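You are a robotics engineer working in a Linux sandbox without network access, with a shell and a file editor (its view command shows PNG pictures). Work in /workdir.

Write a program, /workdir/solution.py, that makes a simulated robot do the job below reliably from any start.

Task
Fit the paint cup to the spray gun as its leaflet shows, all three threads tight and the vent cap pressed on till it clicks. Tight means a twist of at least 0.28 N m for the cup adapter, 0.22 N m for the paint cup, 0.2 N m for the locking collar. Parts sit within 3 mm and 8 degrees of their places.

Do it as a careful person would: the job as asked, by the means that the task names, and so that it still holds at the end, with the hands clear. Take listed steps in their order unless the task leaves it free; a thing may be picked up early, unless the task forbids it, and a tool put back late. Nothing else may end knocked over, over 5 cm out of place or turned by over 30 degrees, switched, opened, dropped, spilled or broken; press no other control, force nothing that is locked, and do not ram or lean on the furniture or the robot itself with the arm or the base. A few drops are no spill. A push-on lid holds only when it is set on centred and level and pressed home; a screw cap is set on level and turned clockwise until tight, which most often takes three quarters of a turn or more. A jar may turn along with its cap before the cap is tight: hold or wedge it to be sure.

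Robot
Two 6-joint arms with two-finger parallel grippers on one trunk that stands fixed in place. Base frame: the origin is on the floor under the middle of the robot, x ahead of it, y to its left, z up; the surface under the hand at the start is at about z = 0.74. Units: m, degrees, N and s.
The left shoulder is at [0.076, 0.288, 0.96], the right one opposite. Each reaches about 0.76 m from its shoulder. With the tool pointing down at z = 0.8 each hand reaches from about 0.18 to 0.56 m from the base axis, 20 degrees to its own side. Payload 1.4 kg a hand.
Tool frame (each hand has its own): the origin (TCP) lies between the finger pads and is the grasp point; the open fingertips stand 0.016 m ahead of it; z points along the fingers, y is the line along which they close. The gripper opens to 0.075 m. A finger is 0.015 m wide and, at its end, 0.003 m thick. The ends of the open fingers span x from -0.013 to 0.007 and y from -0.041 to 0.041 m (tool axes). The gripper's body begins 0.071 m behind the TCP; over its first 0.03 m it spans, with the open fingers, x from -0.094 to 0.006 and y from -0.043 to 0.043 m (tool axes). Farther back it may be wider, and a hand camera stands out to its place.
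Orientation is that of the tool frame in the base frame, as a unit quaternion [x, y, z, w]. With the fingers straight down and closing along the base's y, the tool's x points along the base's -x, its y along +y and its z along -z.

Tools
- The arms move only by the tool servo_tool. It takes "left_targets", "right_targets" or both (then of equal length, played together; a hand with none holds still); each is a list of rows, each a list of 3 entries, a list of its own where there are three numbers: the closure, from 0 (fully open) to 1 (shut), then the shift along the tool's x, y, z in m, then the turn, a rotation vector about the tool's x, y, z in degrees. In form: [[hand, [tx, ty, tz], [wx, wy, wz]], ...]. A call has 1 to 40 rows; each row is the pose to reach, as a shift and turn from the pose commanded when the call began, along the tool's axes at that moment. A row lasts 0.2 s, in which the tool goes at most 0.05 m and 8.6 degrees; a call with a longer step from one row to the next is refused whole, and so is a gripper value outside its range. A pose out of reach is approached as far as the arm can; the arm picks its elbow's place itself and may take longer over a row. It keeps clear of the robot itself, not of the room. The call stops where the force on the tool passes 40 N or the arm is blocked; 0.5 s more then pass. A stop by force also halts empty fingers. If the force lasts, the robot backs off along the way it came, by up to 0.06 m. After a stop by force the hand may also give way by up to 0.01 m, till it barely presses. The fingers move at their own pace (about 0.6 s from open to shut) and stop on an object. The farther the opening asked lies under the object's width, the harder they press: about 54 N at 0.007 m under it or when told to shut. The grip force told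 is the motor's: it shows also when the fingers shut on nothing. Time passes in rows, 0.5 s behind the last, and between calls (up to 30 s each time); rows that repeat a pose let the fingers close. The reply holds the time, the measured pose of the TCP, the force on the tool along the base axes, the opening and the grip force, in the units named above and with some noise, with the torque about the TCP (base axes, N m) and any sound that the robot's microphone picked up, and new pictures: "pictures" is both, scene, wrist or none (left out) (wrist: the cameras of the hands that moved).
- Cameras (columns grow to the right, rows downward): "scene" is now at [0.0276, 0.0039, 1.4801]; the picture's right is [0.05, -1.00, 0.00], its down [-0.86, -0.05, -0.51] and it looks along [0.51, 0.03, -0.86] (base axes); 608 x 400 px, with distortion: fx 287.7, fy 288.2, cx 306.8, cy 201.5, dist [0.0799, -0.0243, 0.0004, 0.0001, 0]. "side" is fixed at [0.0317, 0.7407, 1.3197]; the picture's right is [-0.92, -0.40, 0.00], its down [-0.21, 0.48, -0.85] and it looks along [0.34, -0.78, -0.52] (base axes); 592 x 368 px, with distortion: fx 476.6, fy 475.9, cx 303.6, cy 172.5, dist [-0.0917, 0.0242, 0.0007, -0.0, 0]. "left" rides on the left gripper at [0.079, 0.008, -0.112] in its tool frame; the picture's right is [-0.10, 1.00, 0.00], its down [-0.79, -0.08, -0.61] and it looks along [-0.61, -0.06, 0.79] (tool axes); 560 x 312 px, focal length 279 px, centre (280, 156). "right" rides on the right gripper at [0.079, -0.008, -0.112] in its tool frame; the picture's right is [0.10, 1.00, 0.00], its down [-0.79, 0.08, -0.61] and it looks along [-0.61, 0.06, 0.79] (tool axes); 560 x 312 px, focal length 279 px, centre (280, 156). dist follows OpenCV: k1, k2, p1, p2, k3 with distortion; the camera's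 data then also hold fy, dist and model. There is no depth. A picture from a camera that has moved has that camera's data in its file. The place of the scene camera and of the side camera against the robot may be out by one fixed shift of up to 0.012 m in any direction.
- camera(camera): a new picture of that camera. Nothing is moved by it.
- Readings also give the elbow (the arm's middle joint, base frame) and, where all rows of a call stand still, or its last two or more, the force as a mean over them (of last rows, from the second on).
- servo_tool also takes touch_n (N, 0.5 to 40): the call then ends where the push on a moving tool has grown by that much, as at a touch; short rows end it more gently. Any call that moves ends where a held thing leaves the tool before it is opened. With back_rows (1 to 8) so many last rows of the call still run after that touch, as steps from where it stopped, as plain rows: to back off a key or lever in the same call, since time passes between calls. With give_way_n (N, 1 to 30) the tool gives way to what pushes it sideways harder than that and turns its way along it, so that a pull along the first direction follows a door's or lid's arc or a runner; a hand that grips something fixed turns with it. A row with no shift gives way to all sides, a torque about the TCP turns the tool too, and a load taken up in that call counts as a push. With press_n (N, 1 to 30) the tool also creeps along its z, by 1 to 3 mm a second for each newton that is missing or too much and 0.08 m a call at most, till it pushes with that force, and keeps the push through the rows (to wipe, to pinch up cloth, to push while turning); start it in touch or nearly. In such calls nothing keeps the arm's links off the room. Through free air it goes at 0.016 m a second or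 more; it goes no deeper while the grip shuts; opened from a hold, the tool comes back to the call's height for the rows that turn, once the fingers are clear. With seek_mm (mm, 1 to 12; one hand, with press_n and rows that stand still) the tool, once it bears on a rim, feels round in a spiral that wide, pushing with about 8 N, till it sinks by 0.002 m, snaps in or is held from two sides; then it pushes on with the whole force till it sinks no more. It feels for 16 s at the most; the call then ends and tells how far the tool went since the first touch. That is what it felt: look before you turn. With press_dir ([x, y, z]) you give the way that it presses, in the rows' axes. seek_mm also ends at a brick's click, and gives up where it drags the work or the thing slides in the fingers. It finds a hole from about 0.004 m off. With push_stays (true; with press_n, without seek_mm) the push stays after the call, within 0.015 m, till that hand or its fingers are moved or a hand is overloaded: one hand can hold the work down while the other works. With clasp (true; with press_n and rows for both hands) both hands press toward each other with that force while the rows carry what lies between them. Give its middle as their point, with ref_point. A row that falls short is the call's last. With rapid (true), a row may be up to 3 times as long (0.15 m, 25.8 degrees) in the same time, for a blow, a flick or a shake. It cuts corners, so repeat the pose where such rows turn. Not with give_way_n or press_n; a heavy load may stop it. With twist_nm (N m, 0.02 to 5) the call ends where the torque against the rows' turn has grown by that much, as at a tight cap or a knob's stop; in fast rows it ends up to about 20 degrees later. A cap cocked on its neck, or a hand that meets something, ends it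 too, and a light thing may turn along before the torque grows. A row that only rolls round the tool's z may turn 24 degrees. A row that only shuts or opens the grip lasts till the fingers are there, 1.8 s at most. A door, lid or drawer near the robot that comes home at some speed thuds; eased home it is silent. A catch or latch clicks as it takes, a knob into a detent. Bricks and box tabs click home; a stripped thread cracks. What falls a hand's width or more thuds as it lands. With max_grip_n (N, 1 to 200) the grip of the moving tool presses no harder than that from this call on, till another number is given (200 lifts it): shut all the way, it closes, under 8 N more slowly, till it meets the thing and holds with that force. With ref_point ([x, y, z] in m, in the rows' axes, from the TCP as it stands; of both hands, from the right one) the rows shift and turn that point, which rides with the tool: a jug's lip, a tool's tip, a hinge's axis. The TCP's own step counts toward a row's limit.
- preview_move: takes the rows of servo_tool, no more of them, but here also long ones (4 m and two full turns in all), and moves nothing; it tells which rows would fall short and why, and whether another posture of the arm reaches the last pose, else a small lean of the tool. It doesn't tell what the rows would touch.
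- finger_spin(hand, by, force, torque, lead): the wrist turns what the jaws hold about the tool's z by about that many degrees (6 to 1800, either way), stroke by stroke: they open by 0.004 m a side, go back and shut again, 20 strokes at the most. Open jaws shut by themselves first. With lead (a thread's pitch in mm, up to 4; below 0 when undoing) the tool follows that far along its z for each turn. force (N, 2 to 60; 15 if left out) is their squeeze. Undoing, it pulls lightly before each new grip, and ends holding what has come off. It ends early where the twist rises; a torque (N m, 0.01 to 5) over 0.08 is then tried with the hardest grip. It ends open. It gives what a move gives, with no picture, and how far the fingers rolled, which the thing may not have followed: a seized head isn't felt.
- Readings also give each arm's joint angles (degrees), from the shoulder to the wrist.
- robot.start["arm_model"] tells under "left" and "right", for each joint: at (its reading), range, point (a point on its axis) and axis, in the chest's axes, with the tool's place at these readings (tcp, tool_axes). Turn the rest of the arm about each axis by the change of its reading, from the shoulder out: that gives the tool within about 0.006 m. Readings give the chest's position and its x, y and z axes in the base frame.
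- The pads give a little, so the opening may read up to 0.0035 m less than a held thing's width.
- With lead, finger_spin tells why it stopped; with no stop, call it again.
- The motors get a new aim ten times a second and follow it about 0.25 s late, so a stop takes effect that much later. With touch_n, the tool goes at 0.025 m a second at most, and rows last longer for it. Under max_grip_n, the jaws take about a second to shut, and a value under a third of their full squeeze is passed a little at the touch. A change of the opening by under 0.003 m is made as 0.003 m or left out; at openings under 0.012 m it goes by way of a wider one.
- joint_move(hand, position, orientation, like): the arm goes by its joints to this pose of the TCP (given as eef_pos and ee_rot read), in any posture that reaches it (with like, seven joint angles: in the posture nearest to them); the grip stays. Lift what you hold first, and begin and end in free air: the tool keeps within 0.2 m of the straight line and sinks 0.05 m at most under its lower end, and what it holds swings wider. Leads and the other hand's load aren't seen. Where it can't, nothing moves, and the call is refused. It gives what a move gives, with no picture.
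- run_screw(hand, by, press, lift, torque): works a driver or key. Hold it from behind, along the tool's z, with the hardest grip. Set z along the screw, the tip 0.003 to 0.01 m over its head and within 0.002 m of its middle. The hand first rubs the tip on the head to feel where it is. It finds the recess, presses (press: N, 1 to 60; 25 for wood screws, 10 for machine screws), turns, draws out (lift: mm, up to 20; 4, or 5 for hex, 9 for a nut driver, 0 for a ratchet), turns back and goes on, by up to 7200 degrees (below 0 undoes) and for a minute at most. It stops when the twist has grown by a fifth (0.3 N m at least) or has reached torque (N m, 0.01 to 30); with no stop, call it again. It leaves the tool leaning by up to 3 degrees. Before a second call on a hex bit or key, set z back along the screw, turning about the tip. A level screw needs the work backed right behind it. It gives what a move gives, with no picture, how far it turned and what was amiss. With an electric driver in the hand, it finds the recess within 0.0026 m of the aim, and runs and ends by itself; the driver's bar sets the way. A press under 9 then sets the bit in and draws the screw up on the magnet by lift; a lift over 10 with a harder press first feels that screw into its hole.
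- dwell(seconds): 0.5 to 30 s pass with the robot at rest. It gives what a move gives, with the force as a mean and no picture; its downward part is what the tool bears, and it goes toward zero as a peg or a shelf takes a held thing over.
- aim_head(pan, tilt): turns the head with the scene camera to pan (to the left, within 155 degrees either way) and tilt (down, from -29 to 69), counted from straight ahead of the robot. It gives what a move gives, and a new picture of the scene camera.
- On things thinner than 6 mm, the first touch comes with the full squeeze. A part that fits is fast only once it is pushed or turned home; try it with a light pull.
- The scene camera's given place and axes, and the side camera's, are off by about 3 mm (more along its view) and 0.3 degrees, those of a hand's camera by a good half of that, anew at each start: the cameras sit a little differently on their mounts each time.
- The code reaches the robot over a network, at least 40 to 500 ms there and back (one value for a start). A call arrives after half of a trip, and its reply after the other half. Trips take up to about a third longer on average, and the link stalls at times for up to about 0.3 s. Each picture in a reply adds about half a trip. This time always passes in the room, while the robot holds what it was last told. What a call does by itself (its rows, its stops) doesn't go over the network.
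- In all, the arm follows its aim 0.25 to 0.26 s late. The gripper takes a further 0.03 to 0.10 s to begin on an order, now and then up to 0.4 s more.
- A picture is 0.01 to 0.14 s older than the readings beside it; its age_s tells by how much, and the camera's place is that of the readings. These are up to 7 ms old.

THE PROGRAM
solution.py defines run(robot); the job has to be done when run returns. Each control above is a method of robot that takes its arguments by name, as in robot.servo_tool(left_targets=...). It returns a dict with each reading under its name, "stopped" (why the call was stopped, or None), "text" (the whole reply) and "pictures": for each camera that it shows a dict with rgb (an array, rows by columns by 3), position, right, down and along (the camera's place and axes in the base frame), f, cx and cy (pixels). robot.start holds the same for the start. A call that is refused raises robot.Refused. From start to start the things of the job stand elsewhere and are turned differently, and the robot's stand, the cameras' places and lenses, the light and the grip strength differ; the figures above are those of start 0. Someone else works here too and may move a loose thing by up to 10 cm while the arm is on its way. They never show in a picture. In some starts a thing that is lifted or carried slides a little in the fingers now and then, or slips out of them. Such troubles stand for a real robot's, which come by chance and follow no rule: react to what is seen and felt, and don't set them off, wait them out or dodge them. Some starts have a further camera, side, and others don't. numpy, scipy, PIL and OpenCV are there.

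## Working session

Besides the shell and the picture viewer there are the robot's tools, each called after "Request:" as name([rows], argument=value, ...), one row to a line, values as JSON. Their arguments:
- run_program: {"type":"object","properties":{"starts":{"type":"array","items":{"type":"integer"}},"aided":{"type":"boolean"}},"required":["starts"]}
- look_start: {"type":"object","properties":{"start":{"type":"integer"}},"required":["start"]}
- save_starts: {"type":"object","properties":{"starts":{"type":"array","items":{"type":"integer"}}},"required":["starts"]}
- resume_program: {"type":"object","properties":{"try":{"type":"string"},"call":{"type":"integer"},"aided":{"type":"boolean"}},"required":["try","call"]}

Start 0 reads:
clock: 0.0
left_eef_pos: [0.241, 0.1303, 1.0339]
left_ee_rot: [0.001, 1.0, -0.002, 0.003]
left_ft_force: [-0.3, 0.6, 0.9]
left_torque: [0.04, -0.01, 0.01]
left_grip_width: 0.0749
left_finger_force: 0.0
left_joint angles: [37.1, 2.9, 0.0, 89.3, 87.5, 90.1, 37.0]
left_elbow: [0.0858, 0.2799, 1.224]
right_eef_pos: [0.3926, -0.3009, 0.8828]
right_ee_rot: [0.0, 1.0, 0.002, -0.012]
right_ft_force: [-0.1, 0.5, 1.3]
right_torque: [-0.01, 0.03, 0.01]
right_grip_width: 0.0749
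right_finger_force: 0.2
right_joint angles: [-0.2, 27.3, 0.0, 93.2, 60.9, 89.8, -0.2]
right_elbow: [0.201, -0.3009, 1.195]
chest position: [-0.0001, 0.0002, 0.96]
chest axes: [[1.0, 0.0, 0.0], [0.0, 1.0, 0.0], [0.0, 0.0, 1.0]]
head pan, tilt: [3.0, 59.2]
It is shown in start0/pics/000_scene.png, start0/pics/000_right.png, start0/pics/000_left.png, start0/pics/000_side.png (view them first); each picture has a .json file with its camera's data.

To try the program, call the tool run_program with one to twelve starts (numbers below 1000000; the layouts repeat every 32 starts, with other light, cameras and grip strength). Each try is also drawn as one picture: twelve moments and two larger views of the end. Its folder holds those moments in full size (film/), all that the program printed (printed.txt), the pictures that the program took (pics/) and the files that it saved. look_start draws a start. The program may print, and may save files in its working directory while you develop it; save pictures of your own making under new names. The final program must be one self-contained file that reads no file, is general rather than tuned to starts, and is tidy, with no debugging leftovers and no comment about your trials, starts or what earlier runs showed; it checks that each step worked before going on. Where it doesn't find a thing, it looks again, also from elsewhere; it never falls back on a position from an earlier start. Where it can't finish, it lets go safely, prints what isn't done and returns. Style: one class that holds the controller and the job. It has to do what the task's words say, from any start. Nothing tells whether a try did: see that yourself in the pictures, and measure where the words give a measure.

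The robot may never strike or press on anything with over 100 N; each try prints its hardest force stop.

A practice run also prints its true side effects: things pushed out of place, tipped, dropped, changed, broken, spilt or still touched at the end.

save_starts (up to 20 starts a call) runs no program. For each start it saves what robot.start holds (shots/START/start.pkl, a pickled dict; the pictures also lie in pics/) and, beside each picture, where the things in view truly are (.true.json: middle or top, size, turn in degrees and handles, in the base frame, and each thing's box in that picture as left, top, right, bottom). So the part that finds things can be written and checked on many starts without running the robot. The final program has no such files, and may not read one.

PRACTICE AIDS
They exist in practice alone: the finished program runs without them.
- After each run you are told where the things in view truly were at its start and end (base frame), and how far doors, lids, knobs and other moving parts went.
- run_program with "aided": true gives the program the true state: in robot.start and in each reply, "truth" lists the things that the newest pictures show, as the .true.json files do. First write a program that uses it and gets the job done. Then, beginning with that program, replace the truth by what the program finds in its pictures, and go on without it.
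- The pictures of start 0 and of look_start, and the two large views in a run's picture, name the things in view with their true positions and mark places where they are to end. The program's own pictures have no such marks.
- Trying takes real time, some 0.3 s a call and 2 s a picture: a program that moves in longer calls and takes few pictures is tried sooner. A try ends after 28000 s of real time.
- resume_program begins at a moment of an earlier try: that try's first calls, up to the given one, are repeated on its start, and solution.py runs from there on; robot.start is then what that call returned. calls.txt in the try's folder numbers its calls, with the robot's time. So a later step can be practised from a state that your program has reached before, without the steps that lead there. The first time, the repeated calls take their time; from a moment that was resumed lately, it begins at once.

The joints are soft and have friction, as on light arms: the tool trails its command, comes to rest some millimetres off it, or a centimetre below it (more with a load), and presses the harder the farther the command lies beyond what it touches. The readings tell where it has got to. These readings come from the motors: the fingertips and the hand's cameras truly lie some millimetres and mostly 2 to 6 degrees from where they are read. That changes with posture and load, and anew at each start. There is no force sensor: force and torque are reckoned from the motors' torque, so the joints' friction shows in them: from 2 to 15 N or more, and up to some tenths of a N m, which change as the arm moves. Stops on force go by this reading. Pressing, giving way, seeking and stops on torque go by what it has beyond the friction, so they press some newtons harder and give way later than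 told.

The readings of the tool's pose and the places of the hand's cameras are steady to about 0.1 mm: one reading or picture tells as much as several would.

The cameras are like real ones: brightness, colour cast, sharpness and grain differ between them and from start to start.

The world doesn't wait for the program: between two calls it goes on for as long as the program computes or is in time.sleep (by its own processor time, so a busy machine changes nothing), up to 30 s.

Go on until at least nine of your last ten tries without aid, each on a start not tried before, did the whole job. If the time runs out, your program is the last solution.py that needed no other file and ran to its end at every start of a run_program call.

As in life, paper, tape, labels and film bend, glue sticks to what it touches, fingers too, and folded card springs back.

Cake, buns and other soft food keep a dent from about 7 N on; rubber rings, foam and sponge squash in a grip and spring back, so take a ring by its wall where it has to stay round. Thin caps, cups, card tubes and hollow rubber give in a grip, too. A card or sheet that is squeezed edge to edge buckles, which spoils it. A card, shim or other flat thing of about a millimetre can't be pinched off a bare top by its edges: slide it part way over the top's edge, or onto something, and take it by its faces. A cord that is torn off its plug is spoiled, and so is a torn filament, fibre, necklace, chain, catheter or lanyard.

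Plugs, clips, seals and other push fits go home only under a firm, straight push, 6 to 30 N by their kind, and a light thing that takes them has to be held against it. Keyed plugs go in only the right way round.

```bash
cd /workdir; ls -laR . | head -50; cat start0/pics/*.json; nproc; free -g; python3 -V; python3 -c "import cv2, scipy, numpy; print(cv2.__version__, scipy.__version__, numpy.__version__)"; pip list 2>/dev/null
```

```text
.:
total 16
drwxr-xr-x  4 agent agent 4096 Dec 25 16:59 .
drwxr-xr-x 22 root  root  4096 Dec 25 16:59 ..
drwxr-xr-x  2 agent agent 4096 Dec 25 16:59 pics
drwxr-xr-x  3 agent agent 4096 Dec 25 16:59 start0

./pics:
total 8
drwxr-xr-x 2 agent agent 4096 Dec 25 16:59 .
drwxr-xr-x 4 agent agent 4096 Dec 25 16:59 ..

./start0:
total 12
drwxr-xr-x 3 agent agent 4096 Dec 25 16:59 .
drwxr-xr-x 4 agent agent 4096 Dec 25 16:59 ..
drwxr-xr-x 2 agent agent 4096 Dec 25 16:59 pics

./start0/pics:
total 1212
drwxr-xr-x 2 agent agent   4096 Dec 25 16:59 .
drwxr-xr-x 3 agent agent   4096 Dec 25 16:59 ..
-rw-r--r-- 1 agent agent    199 Jan  1  1970 000_left.json
-rw-r--r-- 1 agent agent 248735 Jan  1  1970 000_left.png
-rw-r--r-- 1 agent agent    199 Jan  1  1970 000_right.json
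-rw-r--r-- 1 agent agent 230197 Jan  1  1970 000_right.png
-rw-r--r-- 1 agent agent    274 Jan  1  1970 000_scene.json
-rw-r--r-- 1 agent agent 368385 Jan  1  1970 000_scene.png
-rw-r--r-- 1 agent agent    274 Jan  1  1970 000_side.json
-rw-r--r-- 1 agent agent 364355 Jan  1  1970 000_side.png
{"position": [0.1618, 0.1387, 1.1453], "right": [0.0984, 0.9951, -0.0013], "down": [0.7829, -0.0766, 0.6173], "along": [0.6142, -0.0617, -0.7868], "f": 279.4, "cx": 280.0, "cy": 156.0, "age_s": 0.02}{"position": [0.3168, -0.3078, 0.9974], "right": [-0.0975, 0.9952, 0.0072], "down": [0.8016, 0.0743, 0.5932], "along": [0.5898, 0.0636, -0.8051], "f": 279.4, "cx": 280.0, "cy": 156.0, "age_s": 0.048}{"position": [0.0276, 0.0039, 1.4801], "right": [0.053, -0.9986, 0.0], "down": [-0.858, -0.0455, -0.5116], "along": [0.5109, 0.0271, -0.8592], "f": 287.7, "cx": 306.8, "cy": 201.5, "fy": 288.2, "dist": [0.0799, -0.0243, 0.0004, 0.0001, 0], "model": "radial", "age_s": 0.041}{"position": [0.0317, 0.7407, 1.3197], "right": [-0.9186, -0.3953, 0.0], "down": [-0.2056, 0.4778, -0.854], "along": [0.3376, -0.7845, -0.5202], "f": 476.6, "cx": 303.6, "cy": 172.5, "fy": 475.9, "dist": [-0.0917, 0.0242, 0.0007, -0.0, 0], "model": "radial", "age_s": 0.028}2
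               total        used        free      shared  buff/cache   available
Mem:               3           0           3           0           0           3
Swap:              0           0           0
Python 3.13.15
4.12.0 1.16.1 2.3.5
```

View /workdir/start0/pics/000_scene.png

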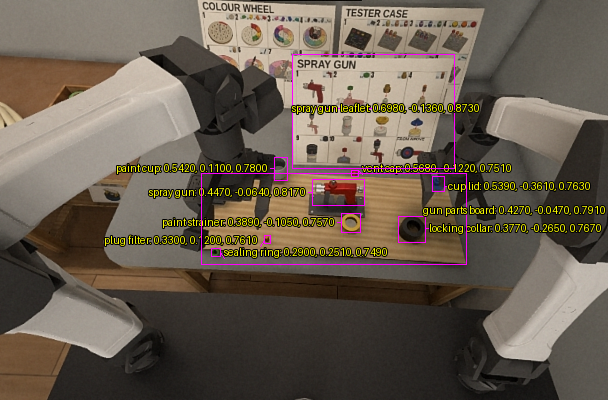

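View /workdir/start0/pics/000_right.png

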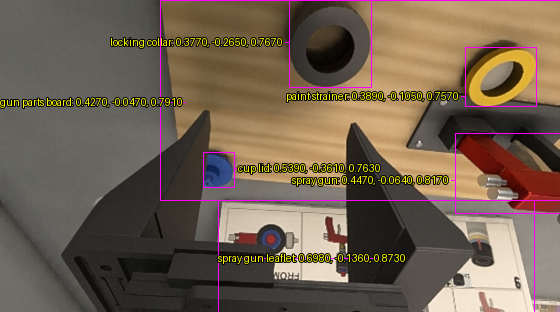

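View /workdir/start0/pics/000_left.png

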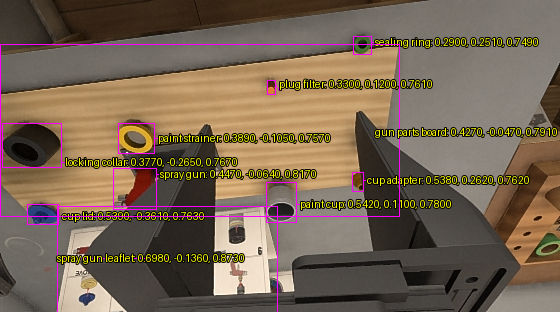

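View /workdir/start0/pics/000_side.png

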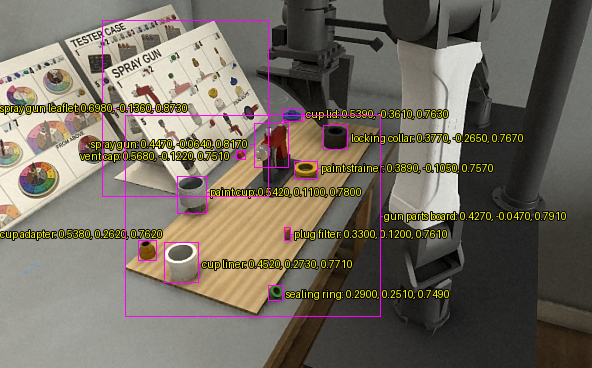

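Request:
save_starts(starts=[0,1,2,3,4,5,6,7,8,9,10,11,12,13,14,15,16,17,18,19])

```text
shots/0: start.pkl, pics/000_scene.true.json, pics/000_right.true.json, pics/000_left.true.json, pics/000_side.true.json
shots/1: start.pkl, pics/000_scene.true.json, pics/000_right.true.json, pics/000_left.true.json, pics/000_side.true.json
shots/2: start.pkl, pics/000_scene.true.json, pics/000_right.true.json, pics/000_left.true.json, pics/000_side.true.json
shots/3: start.pkl, pics/000_scene.true.json, pics/000_right.true.json, pics/000_left.true.json, pics/000_side.true.json
shots/4: start.pkl, pics/000_scene.true.json, pics/000_right.true.json, pics/000_left.true.json, pics/000_side.true.json
shots/5: start.pkl, pics/000_scene.true.json, pics/000_right.true.json, pics/000_left.true.json, pics/000_side.true.json
shots/6: start.pkl, pics/000_scene.true.json, pics/000_right.true.json, pics/000_left.true.json, pics/000_side.true.json
shots/7: start.pkl, pics/000_scene.true.json, pics/000_right.true.json, pics/000_left.true.json, pics/000_side.true.json
shots/8: start.pkl, pics/000_scene.true.json, pics/000_right.true.json, pics/000_left.true.json, pics/000_side.true.json
shots/9: start.pkl, pics/000_scene.true.json, pics/000_right.true.json, pics/000_left.true.json, pics/000_side.true.json
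shots/10: start.pkl, pics/000_scene.true.json, pics/000_right.true.json, pics/000_left.true.json, pics/000_side.true.json
shots/11: start.pkl, pics/000_scene.true.json, pics/000_right.true.json, pics/000_left.true.json, pics/000_side.true.json
shots/12: start.pkl, pics/000_scene.true.json, pics/000_right.true.json, pics/000_left.true.json, pics/000_side.true.json
shots/13: start.pkl, pics/000_scene.true.json, pics/000_right.true.json, pics/000_left.true.json, pics/000_side.true.json
shots/14: start.pkl, pics/000_scene.true.json, pics/000_right.true.json, pics/000_left.true.json, pics/000_side.true.json
shots/15: start.pkl, pics/000_scene.true.json, pics/000_right.true.json, pics/000_left.true.json, pics/000_side.true.json
shots/16: start.pkl, pics/000_scene.true.json, pics/000_right.true.json, pics/000_left.true.json, pics/000_side.true.json
shots/17: start.pkl, pics/000_scene.true.json, pics/000_right.true.json, pics/000_left.true.json, pics/000_side.true.json
shots/18: start.pkl, pics/000_scene.true.json, pics/000_right.true.json, pics/000_left.true.json, pics/000_side.true.json
shots/19: start.pkl, pics/000_scene.true.json, pics/000_right.true.json, pics/000_left.true.json, pics/000_side.true.json
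```

Request:
save_starts(starts=[20,21,22,23,24,25,26,27,28,29,30,31])

```text
shots/20: start.pkl, pics/000_scene.true.json, pics/000_right.true.json, pics/000_left.true.json, pics/000_side.true.json
shots/21: start.pkl, pics/000_scene.true.json, pics/000_right.true.json, pics/000_left.true.json, pics/000_side.true.json
shots/22: start.pkl, pics/000_scene.true.json, pics/000_right.true.json, pics/000_left.true.json, pics/000_side.true.json
shots/23: start.pkl, pics/000_scene.true.json, pics/000_right.true.json, pics/000_left.true.json, pics/000_side.true.json
shots/24: start.pkl, pics/000_scene.true.json, pics/000_right.true.json, pics/000_left.true.json, pics/000_side.true.json
shots/25: start.pkl, pics/000_scene.true.json, pics/000_right.true.json, pics/000_left.true.json, pics/000_side.true.json
shots/26: start.pkl, pics/000_scene.true.json, pics/000_right.true.json, pics/000_left.true.json, pics/000_side.true.json
shots/27: start.pkl, pics/000_scene.true.json, pics/000_right.true.json, pics/000_left.true.json, pics/000_side.true.json
shots/28: start.pkl, pics/000_scene.true.json, pics/000_right.true.json, pics/000_left.true.json, pics/000_side.true.json
shots/29: start.pkl, pics/000_scene.true.json, pics/000_right.true.json, pics/000_left.true.json, pics/000_side.true.json
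shots/30: start.pkl, pics/000_scene.true.json, pics/000_right.true.json, pics/000_left.true.json, pics/000_side.true.json
shots/31: start.pkl, pics/000_scene.true.json, pics/000_right.true.json, pics/000_left.true.json, pics/000_side.true.json
```

```bash
cd /workdir; ls shots/0 shots/0/pics; cat shots/0/pics/000_side.true.json; echo; python3 -c "
import pickle
s=pickle.load(open('shots/0/start.pkl','rb'))
for k,v in s.items():
    if k=='pictures':
        for c,p in v.items(): print(c,{a:(b if a!='rgb' else b.shape) for a,b in p.items()})
    else: print(k,v)
"
```

```text
shots/0:
pics
start.pkl

shots/0/pics:
000_left.json
000_left.png
000_left.true.json
000_right.json
000_right.png
000_right.true.json
000_scene.json
000_scene.png
000_scene.true.json
000_side.json
000_side.png
000_side.true.json
{"time_s": 0.0, "things": [{"name": "sealing ring", "centre": [0.29, 0.251, 0.749], "size": [0.022, 0.021, 0.008], "yaw": 40.0, "tilt": 33, "foot_top_z": [0.738, 0.761], "box": [268, 285, 282, 300]}, {"name": "plug filter", "centre": [0.33, 0.12, 0.761], "size": [0.012, 0.012, 0.024], "yaw": -85.0, "tilt": 0, "foot_top_z": [0.749, 0.773], "box": [284, 227, 290, 240]}, {"name": "cup liner", "centre": [0.452, 0.273, 0.771], "size": [0.052, 0.051, 0.045], "yaw": -126.0, "tilt": 0, "foot_top_z": [0.749, 0.794], "box": [164, 242, 198, 282]}, {"name": "paint strainer", "centre": [0.389, -0.105, 0.757], "size": [0.052, 0.051, 0.017], "yaw": -171.0, "tilt": 0, "foot_top_z": [0.749, 0.766], "box": [294, 161, 317, 178]}, {"name": "cup lid", "centre": [0.539, -0.361, 0.763], "size": [0.052, 0.052, 0.029], "yaw": 162.0, "tilt": 0, "foot_top_z": [0.749, 0.778], "box": [282, 109, 302, 121]}, {"name": "cup adapter", "centre": [0.538, 0.262, 0.762], "size": [0.027, 0.027, 0.026], "yaw": 148.0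, "tilt": 0, "foot_top_z": [0.749, 0.775], "box": [138, 240, 156, 260]}, {"name": "paint cup", "centre": [0.542, 0.11, 0.78], "size": [0.052, 0.052, 0.062], "yaw": 45.0, "tilt": 0, "foot_top_z": [0.749, 0.811], "box": [177, 176, 206, 213]}, {"name": "locking collar", "centre": [0.377, -0.265, 0.767], "size": [0.058, 0.057, 0.037], "yaw": 24.0, "tilt": 0, "foot_top_z": [0.749, 0.786], "box": [323, 125, 347, 149]}, {"name": "vent cap", "centre": [0.568, -0.122, 0.751], "size": [0.02, 0.02, 0.014], "yaw": -69.0, "tilt": 31, "foot_top_z": [0.738, 0.763], "box": [236, 150, 245, 159]}, {"name": "spray gun", "centre": [0.447, -0.064, 0.817], "size": [0.127, 0.031, 0.124], "yaw": -90.0, "tilt": 0, "foot_top_z": [0.755, 0.879], "box": [254, 123, 288, 167]}, {"name": "gun parts board", "centre": [0.427, -0.047, 0.791], "size": [0.7, 0.26, 0.103], "yaw": -90.0, "tilt": 0, "foot_top_z": [0.74, 0.843], "box": [125, 115, 380, 316]}, {"name": "spray gun leaflet", "centre": [0.698, -0.136, 0.873], "size": [0.42, 0.193, 0.265], "yaw": -88.0, "tilt": 0, "foot_top_z": [0.74, 1.005], "box": [102, 20, 268, 196]}]}
stopped None
text clock: 0.0
left_eef_pos: [0.241, 0.1303, 1.0339]
left_ee_rot: [0.001, 1.0, -0.002, 0.003]
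left_ft_force: [-0.3, 0.6, 0.9]
left_torque: [0.04, -0.01, 0.01]
left_grip_width: 0.0749
left_finger_force: 0.0
left_joint angles: [37.1, 2.9, 0.0, 89.3, 87.5, 90.1, 37.0]
left_elbow: [0.0858, 0.2799, 1.224]
right_eef_pos: [0.3926, -0.3009, 0.8828]
right_ee_rot: [0.0, 1.0, 0.002, -0.012]
right_ft_force: [-0.1, 0.5, 1.3]
right_torque: [-0.01, 0.03, 0.01]
right_grip_width: 0.0749
right_finger_force: 0.2
right_joint angles: [-0.2, 27.3, 0.0, 93.2, 60.9, 89.8, -0.2]
right_elbow: [0.201, -0.3009, 1.195]
chest position: [-0.0001, 0.0002, 0.96]
chest axes: [[1.0, 0.0, 0.0], [0.0, 1.0, 0.0], [0.0, 0.0, 1.0]]
head pan, tilt: [3.0, 59.2]
clock 0.0
left_eef_pos [0.241, 0.1303, 1.0339]
left_ee_rot [0.001, 1.0, -0.002, 0.003]
left_ft_force [-0.3, 0.6, 0.9]
left_torque [0.04, -0.01, 0.01]
left_grip_width 0.0749
left_finger_force 0.0
left_joint angles [37.1, 2.9, 0.0, 89.3, 87.5, 90.1, 37.0]
left_elbow [0.0858, 0.2799, 1.224]
right_eef_pos [0.3926, -0.3009, 0.8828]
right_ee_rot [0.0, 1.0, 0.002, -0.012]
right_ft_force [-0.1, 0.5, 1.3]
right_torque [-0.01, 0.03, 0.01]
right_grip_width 0.0749
right_finger_force 0.2
right_joint angles [-0.2, 27.3, 0.0, 93.2, 60.9, 89.8, -0.2]
right_elbow [0.201, -0.3009, 1.195]
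chest position [-0.0001, 0.0002, 0.96]
chest axes [[1.0, 0.0, 0.0], [0.0, 1.0, 0.0], [0.0, 0.0, 1.0]]
head pan, tilt [3.0, 59.2]
scene {'position': array([0.0276, 0.0039, 1.4801]), 'right': array([ 0.053 , -0.9986,  0.    ]), 'down': array([-0.858 , -0.0455, -0.5116]), 'along': array([ 0.5109,  0.0271, -0.8592]), 'f': 287.7, 'cx': 306.8, 'cy': 201.5, 'fy': 288.2, 'dist': array([ 0.0799, -0.0243,  0.0004,  0.0001,  0.    ]), 'model': 'radial', 'age_s': 0.041, 'rgb': (400, 608, 3)}
right {'position': array([ 0.3168, -0.3078,  0.9974]), 'right': array([-0.0975,  0.9952,  0.0072]), 'down': array([0.8016, 0.0743, 0.5932]), 'along': array([ 0.5898,  0.0636, -0.8051]), 'f': 279.4, 'cx': 280.0, 'cy': 156.0, 'age_s': 0.048, 'rgb': (312, 560, 3)}
left {'position': array([0.1618, 0.1387, 1.1453]), 'right': array([ 0.0984,  0.9951, -0.0013]), 'down': array([ 0.7829, -0.0766,  0.6173]), 'along': array([ 0.6142, -0.0617, -0.7868]), 'f': 279.4, 'cx': 280.0, 'cy': 156.0, 'age_s': 0.02, 'rgb': (312, 560, 3)}
side {'position': array([0.0317, 0.7407, 1.3197]), 'right': array([-0.9186, -0.3953,  0.    ]), 'down': array([-0.2056,  0.4778, -0.854 ]), 'along': array([ 0.3376, -0.7845, -0.5202]), 'f': 476.6, 'cx': 303.6, 'cy': 172.5, 'fy': 475.9, 'dist': array([-0.0917,  0.0242,  0.0007, -0.    ,  0.    ]), 'model': 'radial', 'age_s': 0.028, 'rgb': (368, 592, 3)}
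arm_model {'left': {'at': [37.08, 2.86, 0.0, 89.26, 87.5, 90.09, 37.01], 'range': [[-148.0, 173.0], [-88.0, 118.0], [0.0, 0.0], [2.0, 175.0], [-88.0, 88.0], [2.0, 178.0], [-118.0, 118.0]], 'point': [[0.06, 0.3, -0.0409], [0.0759, 0.2879, 0.0], [0.0759, 0.2879, 0.0], [0.0865, 0.28, 0.2637], [0.2836, 0.131, 0.3145], [0.3155, 0.1069, 0.2408], [0.2842, 0.1306, 0.2052]], 'axis': [[0.0, 0.0, -1.0], [0.603, 0.7977, 0.0], [0.0, 0.0, 0.0], [0.603, 0.7977, 0.0], [0.603, 0.7977, 0.0], [0.7977, -0.603, 0.0065], [-0.0061, 0.0027, 1.0]], 'slides': [False, False, False, False, False, False, False], 'tcp': [0.241, 0.1303, 0.074], 'tool_axes': [[-1.0, 0.0013, -0.0061], [0.0013, 1.0, -0.0027], [0.0061, -0.0027, -1.0]]}, 'right': {'at': [-0.22, 27.27, 0.0, 93.22, 60.9, 89.77, -0.21], 'range': [[-148.0, 173.0], [-88.0, 118.0], [0.0, 0.0], [2.0, 175.0], [-88.0, 88.0], [2.0, 178.0], [-118.0, 118.0]], 'point': [[0.06, -0.3, -0.0409], [0.08, -0.3001, 0.0], [0.08, -0.3001, 0.0], [0.2009, -0.3005, 0.2347], [0.4425, -0.3014, 0.1621], [0.4802, -0.3016, 0.0871], [0.4399, -0.3013, 0.0528]], 'axis': [[0.0, 0.0, 1.0], [0.0038, 1.0, 0.0], [0.0, 0.0, 0.0], [0.0038, 1.0, 0.0], [0.0038, 1.0, 0.0], [-0.9997, 0.0038, 0.0241], [-0.0241, 0.0041, -0.9997]], 'slides': [False, False, False, False, False, False, False], 'tcp': [0.3927, -0.3008, -0.0771], 'tool_axes': [[-0.9997, 0.0001, 0.0241], [0.0002, 1.0, 0.0041], [-0.0241, 0.0041, -0.9997]]}}
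```

```bash
cd /workdir; mkdir -p tmp; cat > tools.py <<'E'
import pickle, json, numpy as np, cv2
from PIL import Image
def load(n): return pickle.load(open(f'/workdir/shots/{n}/start.pkl','rb'))
def truth(n):
    T={}
    import glob
    for f in glob.glob(f'/workdir/shots/{n}/pics/*.true.json'):
        for t in json.load(open(f))['things']: T[t['name']]=t
    return T
def save(name,img,s=1):
    if s!=1: img=cv2.resize(img,None,fx=s,fy=s,interpolation=cv2.INTER_CUBIC)
    Image.fromarray(img).save('/workdir/tmp/'+name+'.png')
E
python3 -c "
from tools import *
for n in range(32):
    T=truth(n); s=load(n)
    print(n, list(s['pictures']), s['left_eef_pos'], s['right_eef_pos'], s['head pan, tilt'], s['pictures']['scene']['position'])
    for k,t in sorted(T.items()): print('    ',k,t['centre'],t['size'],t['yaw'],t.get('tilt'),t['foot_top_z'])
" > tmp/all.txt; head -70 tmp/all.txt; grep -v '^  ' tmp/all.txt
python3 -c "
from tools import *
ims=[load(n)['pictures']['scene']['rgb'] for n in range(12)]
print([i.shape for i in ims])
ims=[cv2.resize(i,(608,400)) for i in ims]
save('m',np.vstack([np.hstack(ims[i:i+3]) for i in range(0,12,3)]))
"
```

```text
0 ['scene', 'right', 'left', 'side'] [0.241, 0.1303, 1.0339] [0.3926, -0.3009, 0.8828] [3.0, 59.2] [0.0276 0.0039 1.4801]
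     cup adapter [0.538, 0.262, 0.762] [0.027, 0.027, 0.026] 148.0 0 [0.749, 0.775]
     cup lid [0.539, -0.361, 0.763] [0.052, 0.052, 0.029] 162.0 0 [0.749, 0.778]
     cup liner [0.452, 0.273, 0.771] [0.052, 0.051, 0.045] -126.0 0 [0.749, 0.794]
     gun parts board [0.427, -0.047, 0.791] [0.7, 0.26, 0.103] -90.0 0 [0.74, 0.843]
     locking collar [0.377, -0.265, 0.767] [0.058, 0.057, 0.037] 24.0 0 [0.749, 0.786]
     paint cup [0.542, 0.11, 0.78] [0.052, 0.052, 0.062] 45.0 0 [0.749, 0.811]
     paint strainer [0.389, -0.105, 0.757] [0.052, 0.051, 0.017] -171.0 0 [0.749, 0.766]
     plug filter [0.33, 0.12, 0.761] [0.012, 0.012, 0.024] -85.0 0 [0.749, 0.773]
     sealing ring [0.29, 0.251, 0.749] [0.022, 0.021, 0.008] 40.0 33 [0.738, 0.761]
     spray gun [0.447, -0.064, 0.817] [0.127, 0.031, 0.124] -90.0 0 [0.755, 0.879]
     spray gun leaflet [0.698, -0.136, 0.873] [0.42, 0.193, 0.265] -88.0 0 [0.74, 1.005]
     vent cap [0.568, -0.122, 0.751] [0.02, 0.02, 0.014] -69.0 31 [0.738, 0.763]
1 ['scene', 'right', 'left', 'side'] [0.2992, 0.3161, 1.0333] [0.3971, -0.2977, 0.8828] [16.8, 59.6] [0.0241 0.0211 1.4796]
     cup adapter [0.452, 0.252, 0.762] [0.027, 0.027, 0.026] -100.0 0 [0.749, 0.775]
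     cup lid [0.456, -0.005, 0.763] [0.052, 0.052, 0.029] -117.0 0 [0.749, 0.778]
     cup liner [0.263, 0.188, 0.771] [0.052, 0.051, 0.045] -17.0 0 [0.749, 0.794]
     gun parts board [0.327, 0.103, 0.791] [0.7, 0.26, 0.103] -90.0 0 [0.74, 0.843]
     locking collar [0.224, -0.17, 0.767] [0.058, 0.057, 0.037] 104.0 0 [0.749, 0.786]
     paint cup [0.42, 0.095, 0.78] [0.052, 0.052, 0.062] 102.0 0 [0.749, 0.811]
     paint strainer [0.199, 0.045, 0.757] [0.052, 0.051, 0.017] -104.0 0 [0.749, 0.766]
     plug filter [0.359, 0.331, 0.761] [0.012, 0.012, 0.024] 92.0 0 [0.749, 0.773]
     sealing ring [0.263, 0.432, 0.753] [0.022, 0.021, 0.008] 138.0 0 [0.749, 0.757]
     spray gun [0.347, 0.086, 0.817] [0.127, 0.031, 0.124] -90.0 0 [0.755, 0.879]
     spray gun leaflet [0.616, 0.115, 0.873] [0.42, 0.193, 0.265] -92.0 0 [0.74, 1.005]
     vent cap [0.225, -0.101, 0.756] [0.02, 0.02, 0.014] 51.0 0 [0.749, 0.763]
2 ['scene', 'right', 'left', 'side'] [0.3069, 0.3, 1.0321] [0.2641, -0.4563, 1.0328] [13.7, 65.0] [0.0179 0.0155 1.4731]
     cup adapter [0.368, 0.223, 0.762] [0.027, 0.027, 0.026] 124.0 0 [0.749, 0.775]
     cup lid [0.386, -0.224, 0.763] [0.052, 0.052, 0.029] 142.0 0 [0.749, 0.778]
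     cup liner [0.594, 0.331, 0.771] [0.052, 0.051, 0.045] 71.0 0 [0.749, 0.794]
     gun parts board [0.477, 0.053, 0.791] [0.7, 0.26, 0.103] -90.0 0 [0.74, 0.843]
     locking collar [0.387, 0.072, 0.767] [0.058, 0.057, 0.037] 169.0 0 [0.749, 0.786]
     paint cup [0.638, -0.116, 0.766] [0.052, 0.052, 0.062] 68.0 90 [0.73, 0.802]
     paint strainer [0.473, -0.201, 0.757] [0.052, 0.051, 0.017] 81.0 0 [0.749, 0.766]
     plug filter [0.499, 0.339, 0.761] [0.012, 0.012, 0.024] 82.0 0 [0.749, 0.773]
     sealing ring [0.357, 0.273, 0.753] [0.022, 0.021, 0.008] 18.0 0 [0.749, 0.757]
     spray gun [0.497, 0.036, 0.817] [0.127, 0.031, 0.124] -90.0 0 [0.755, 0.879]
     vent cap [0.476, -0.278, 0.756] [0.02, 0.02, 0.014] 17.0 0 [0.749, 0.763]
3 ['scene', 'right', 'left', 'side'] [0.2801, 0.1811, 1.0337] [0.3982, -0.3021, 0.8824] [6.6, 65.1] [0.0191 0.0075 1.473 ]
     cup adapter [0.495, 0.083, 0.762] [0.027, 0.027, 0.026] 120.0 0 [0.749, 0.775]
     cup lid [0.287, -0.133, 0.763] [0.052, 0.052, 0.029] -23.0 0 [0.749, 0.778]
     cup liner [0.233, 0.004, 0.768] [0.052, 0.051, 0.045] -36.0 20 [0.735, 0.801]
     gun parts board [0.377, 0.003, 0.791] [0.7, 0.26, 0.103] -90.0 0 [0.74, 0.843]
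     locking collar [0.503, -0.041, 0.767] [0.058, 0.057, 0.037] -77.0 0 [0.749, 0.786]
     paint cup [0.396, 0.308, 0.78] [0.052, 0.052, 0.062] -81.0 0 [0.749, 0.811]
     paint strainer [0.255, 0.154, 0.757] [0.052, 0.051, 0.017] -26.0 0 [0.749, 0.766]
     plug filter [0.426, 0.158, 0.761] [0.012, 0.012, 0.024] -108.0 0 [0.749, 0.773]
     sealing ring [0.239, 0.325, 0.749] [0.022, 0.021, 0.008] 122.0 30 [0.738, 0.76]
     spray gun [0.397, -0.014, 0.817] [0.127, 0.031, 0.124] -90.0 0 [0.755, 0.879]
     spray gun leaflet [0.667, 0.088, 0.873] [0.42, 0.193, 0.265] -91.0 0 [0.74, 1.005]
     vent cap [0.378, -0.266, 0.756] [0.02, 0.02, 0.014] -34.0 0 [0.749, 0.763]
4 ['scene', 'right', 'left', 'side'] [0.2388, 0.1372, 1.0357] [0.3976, -0.2999, 0.8826] [15.8, 66.0] [0.0159 0.0175 1.472 ]
     cup adapter [0.395, 0.147, 0.762] [0.027, 0.027, 0.026] 95.0 0 [0.749, 0.775]
     cup lid [0.33, -0.093, 0.763] [0.052, 0.052, 0.029] 57.0 0 [0.749, 0.778]
     cup liner [0.337, 0.351, 0.771] [0.052, 0.051, 0.045] 131.0 0 [0.749, 0.794]
     gun parts board [0.377, 0.053, 0.791] [0.7, 0.26, 0.103] -90.0 0 [0.74, 0.843]
     locking collar [0.496, -0.101, 0.767] [0.058, 0.057, 0.037] -81.0 0 [0.749, 0.786]
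     paint cup [0.251, 0.025, 0.78] [0.052, 0.052, 0.062] -136.0 0 [0.749, 0.811]
     paint strainer [0.499, -0.193, 0.757] [0.052, 0.051, 0.017] -7.0 0 [0.749, 0.766]
     plug filter [0.289, 0.086, 0.761] [0.012, 0.012, 0.024] 178.0 0 [0.749, 0.773]
     sealing ring [0.463, 0.169, 0.753] [0.022, 0.021, 0.008] -56.0 0 [0.749, 0.757]
     spray gun [0.397, 0.036, 0.817] [0.127, 0.031, 0.124] -90.0 0 [0.755, 0.879]
     spray gun leaflet [0.661, 0.047, 0.873] [0.42, 0.193, 0.265] -91.0 0 [0.74, 1.005]
     vent cap [0.46, -0.274, 0.756] [0.02, 0.02, 0.014] 125.0 0 [0.749, 0.763]
5 ['scene', 'right', 'left', 'side'] [0.2689, 0.1976, 1.0338] [0.3939, -0.2999, 0.883] [16.7, 58.3] [0.0257 0.0214 1.4814]
     cup adapter [0.424, 0.357, 0.762] [0.027, 0.027, 0.026] 100.0 0 [0.749, 0.775]
     cup lid [0.58, -0.029, 0.763] [0.052, 0.052, 0.029] 118.0 0 [0.749, 0.778]
     cup liner [0.467, 0.47, 0.767] [0.052, 0.051, 0.045] -146.0 17 [0.736, 0.799]
     gun parts board [0.477, 0.103, 0.791] [0.7, 0.26, 0.103] -90.0 0 [0.74, 0.843]
     locking collar [0.417, 0.062, 0.767] [0.058, 0.057, 0.037] -149.0 0 [0.749, 0.786]
0 ['scene', 'right', 'left', 'side'] [0.241, 0.1303, 1.0339] [0.3926, -0.3009, 0.8828] [3.0, 59.2] [0.0276 0.0039 1.4801]
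1 ['scene', 'right', 'left', 'side'] [0.2992, 0.3161, 1.0333] [0.3971, -0.2977, 0.8828] [16.8, 59.6] [0.0241 0.0211 1.4796]
2 ['scene', 'right', 'left', 'side'] [0.3069, 0.3, 1.0321] [0.2641, -0.4563, 1.0328] [13.7, 65.0] [0.0179 0.0155 1.4731]
3 ['scene', 'right', 'left', 'side'] [0.2801, 0.1811, 1.0337] [0.3982, -0.3021, 0.8824] [6.6, 65.1] [0.0191 0.0075 1.473 ]
4 ['scene', 'right', 'left', 'side'] [0.2388, 0.1372, 1.0357] [0.3976, -0.2999, 0.8826] [15.8, 66.0] [0.0159 0.0175 1.472 ]
5 ['scene', 'right', 'left', 'side'] [0.2689, 0.1976, 1.0338] [0.3939, -0.2999, 0.883] [16.7, 58.3] [0.0257 0.0214 1.4814]
6 ['scene', 'right', 'left', 'side'] [0.3981, 0.2982, 0.8824] [0.3979, -0.2994, 0.8827] [-7.1, 65.0] [ 0.0192 -0.0081  1.4731]
7 ['scene', 'right', 'left', 'side'] [0.4005, 0.3015, 0.8825] [0.3962, -0.3004, 0.8785] [10.6, 55.0] [0.0317 0.0145 1.4858]
8 ['scene', 'right', 'left', 'side'] [0.2425, 0.1285, 1.0338] [0.3983, -0.3035, 0.8824] [-3.6, 64.6] [ 0.0203 -0.0042  1.4737]
9 ['scene', 'right', 'left', 'side'] [0.398, 0.3008, 0.8828] [0.3981, -0.2999, 0.8824] [0.4, 65.0] [1.9700e-02 5.0000e-04 1.4731e+00]
10 ['scene', 'right', 'left', 'side'] [0.2914, 0.2654, 1.0339] [0.3981, -0.2979, 0.8826] [20.1, 65.1] [0.0155 0.0226 1.473 ]
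11 ['scene', 'right', 'left', 'side'] [0.3072, 0.2996, 1.0331] [0.2586, -0.2113, 1.034] [0.8, 58.0] [2.9200e-02 1.0000e-03 1.4818e+00]
12 ['scene', 'right', 'left', 'side'] [0.3987, 0.3011, 0.883] [0.3996, -0.3005, 0.8814] [-1.8, 52.2] [ 0.0362 -0.0025  1.4897]
13 ['scene', 'right', 'left', 'side'] [0.2624, 0.2065, 1.0341] [0.3974, -0.2997, 0.8825] [16.8, 63.2] [0.0194 0.0197 1.4752]
14 ['scene', 'right', 'left', 'side'] [0.3971, 0.297, 0.8931] [0.2472, -0.1215, 1.0347] [4.9, 65.1] [0.0194 0.0056 1.473 ]
15 ['scene', 'right', 'left', 'side'] [0.2576, 0.2141, 1.0336] [0.3977, -0.3023, 0.8826] [12.1, 60.9] [0.0238 0.015  1.4781]
16 ['scene', 'right', 'left', 'side'] [0.2834, 0.2739, 1.0338] [0.3933, -0.3004, 0.8833] [29.1, 66.4] [0.0098 0.031  1.4716]
17 ['scene', 'right', 'left', 'side'] [0.3174, 0.2987, 1.0322] [0.2373, -0.134, 1.0338] [1.2, 61.9] [2.4100e-02 1.4000e-03 1.4768e+00]
18 ['scene', 'right', 'left', 'side'] [0.3975, 0.2996, 0.8824] [0.4001, -0.3019, 0.8823] [-4.6, 54.9] [ 0.0329 -0.0064  1.486 ]
19 ['scene', 'right', 'left', 'side'] [0.2369, 0.1369, 1.0338] [0.3975, -0.2998, 0.8826] [6.4, 60.7] [0.0252 0.008  1.4782]
20 ['scene', 'right', 'left', 'side'] [0.3977, 0.3008, 0.883] [0.3984, -0.3008, 0.8824] [-7.8, 59.6] [ 0.0265 -0.0099  1.4797]
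21 ['scene', 'right', 'left', 'side'] [0.3069, 0.2983, 1.0325] [0.2966, -0.2562, 1.0333] [-5.4, 56.6] [ 0.0307 -0.0073  1.4837]
22 ['scene', 'right', 'left', 'side'] [0.2972, 0.2596, 1.0336] [0.3937, -0.2985, 0.8833] [26.5, 62.9] [0.0155 0.0306 1.4756]
23 ['scene', 'right', 'left', 'side'] [0.3058, 0.3, 1.0317] [0.2342, -0.1388, 1.034] [-3.8, 61.6] [ 0.0244 -0.0047  1.4772]
24 ['scene', 'right', 'left', 'side'] [0.3042, 0.2931, 1.0337] [0.3973, -0.3021, 0.8826] [16.7, 65.5] [0.0164 0.0188 1.4725]
25 ['scene', 'right', 'left', 'side'] [0.3979, 0.3019, 0.8828] [0.3979, -0.3002, 0.8825] [11.8, 61.4] [0.0233 0.0145 1.4775]
26 ['scene', 'right', 'left', 'side'] [0.2787, 0.1829, 1.0337] [0.3978, -0.3022, 0.8827] [15.9, 68.7] [0.012  0.0164 1.469 ]
27 ['scene', 'right', 'left', 'side'] [0.2734, 0.1913, 1.0339] [0.3986, -0.3003, 0.8828] [5.3, 61.1] [0.0249 0.0065 1.4778]
28 ['scene', 'right', 'left', 'side'] [0.3978, 0.2993, 0.8832] [0.3945, -0.2999, 0.8836] [9.1, 59.3] [0.0266 0.0117 1.48  ]
29 ['scene', 'right', 'left', 'side'] [0.3971, 0.302, 0.883] [0.3965, -0.3004, 0.8824] [-18.8, 64.9] [ 0.0163 -0.0212  1.4732]
30 ['scene', 'right', 'left', 'side'] [0.2643, 0.2016, 1.0336] [0.3976, -0.301, 0.8824] [18.8, 63.9] [0.0177 0.0217 1.4743]
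31 ['scene', 'right', 'left', 'side'] [0.398, 0.2967, 0.8826] [0.3983, -0.298, 0.8825] [-9.2, 68.8] [ 0.0135 -0.0096  1.469 ]
[(400, 608, 3), (400, 608, 3), (400, 608, 3), (400, 608, 3), (400, 608, 3), (400, 608, 3), (400, 608, 3), (400, 608, 3), (400, 608, 3), (400, 608, 3), (400, 608, 3), (400, 608, 3)]
```

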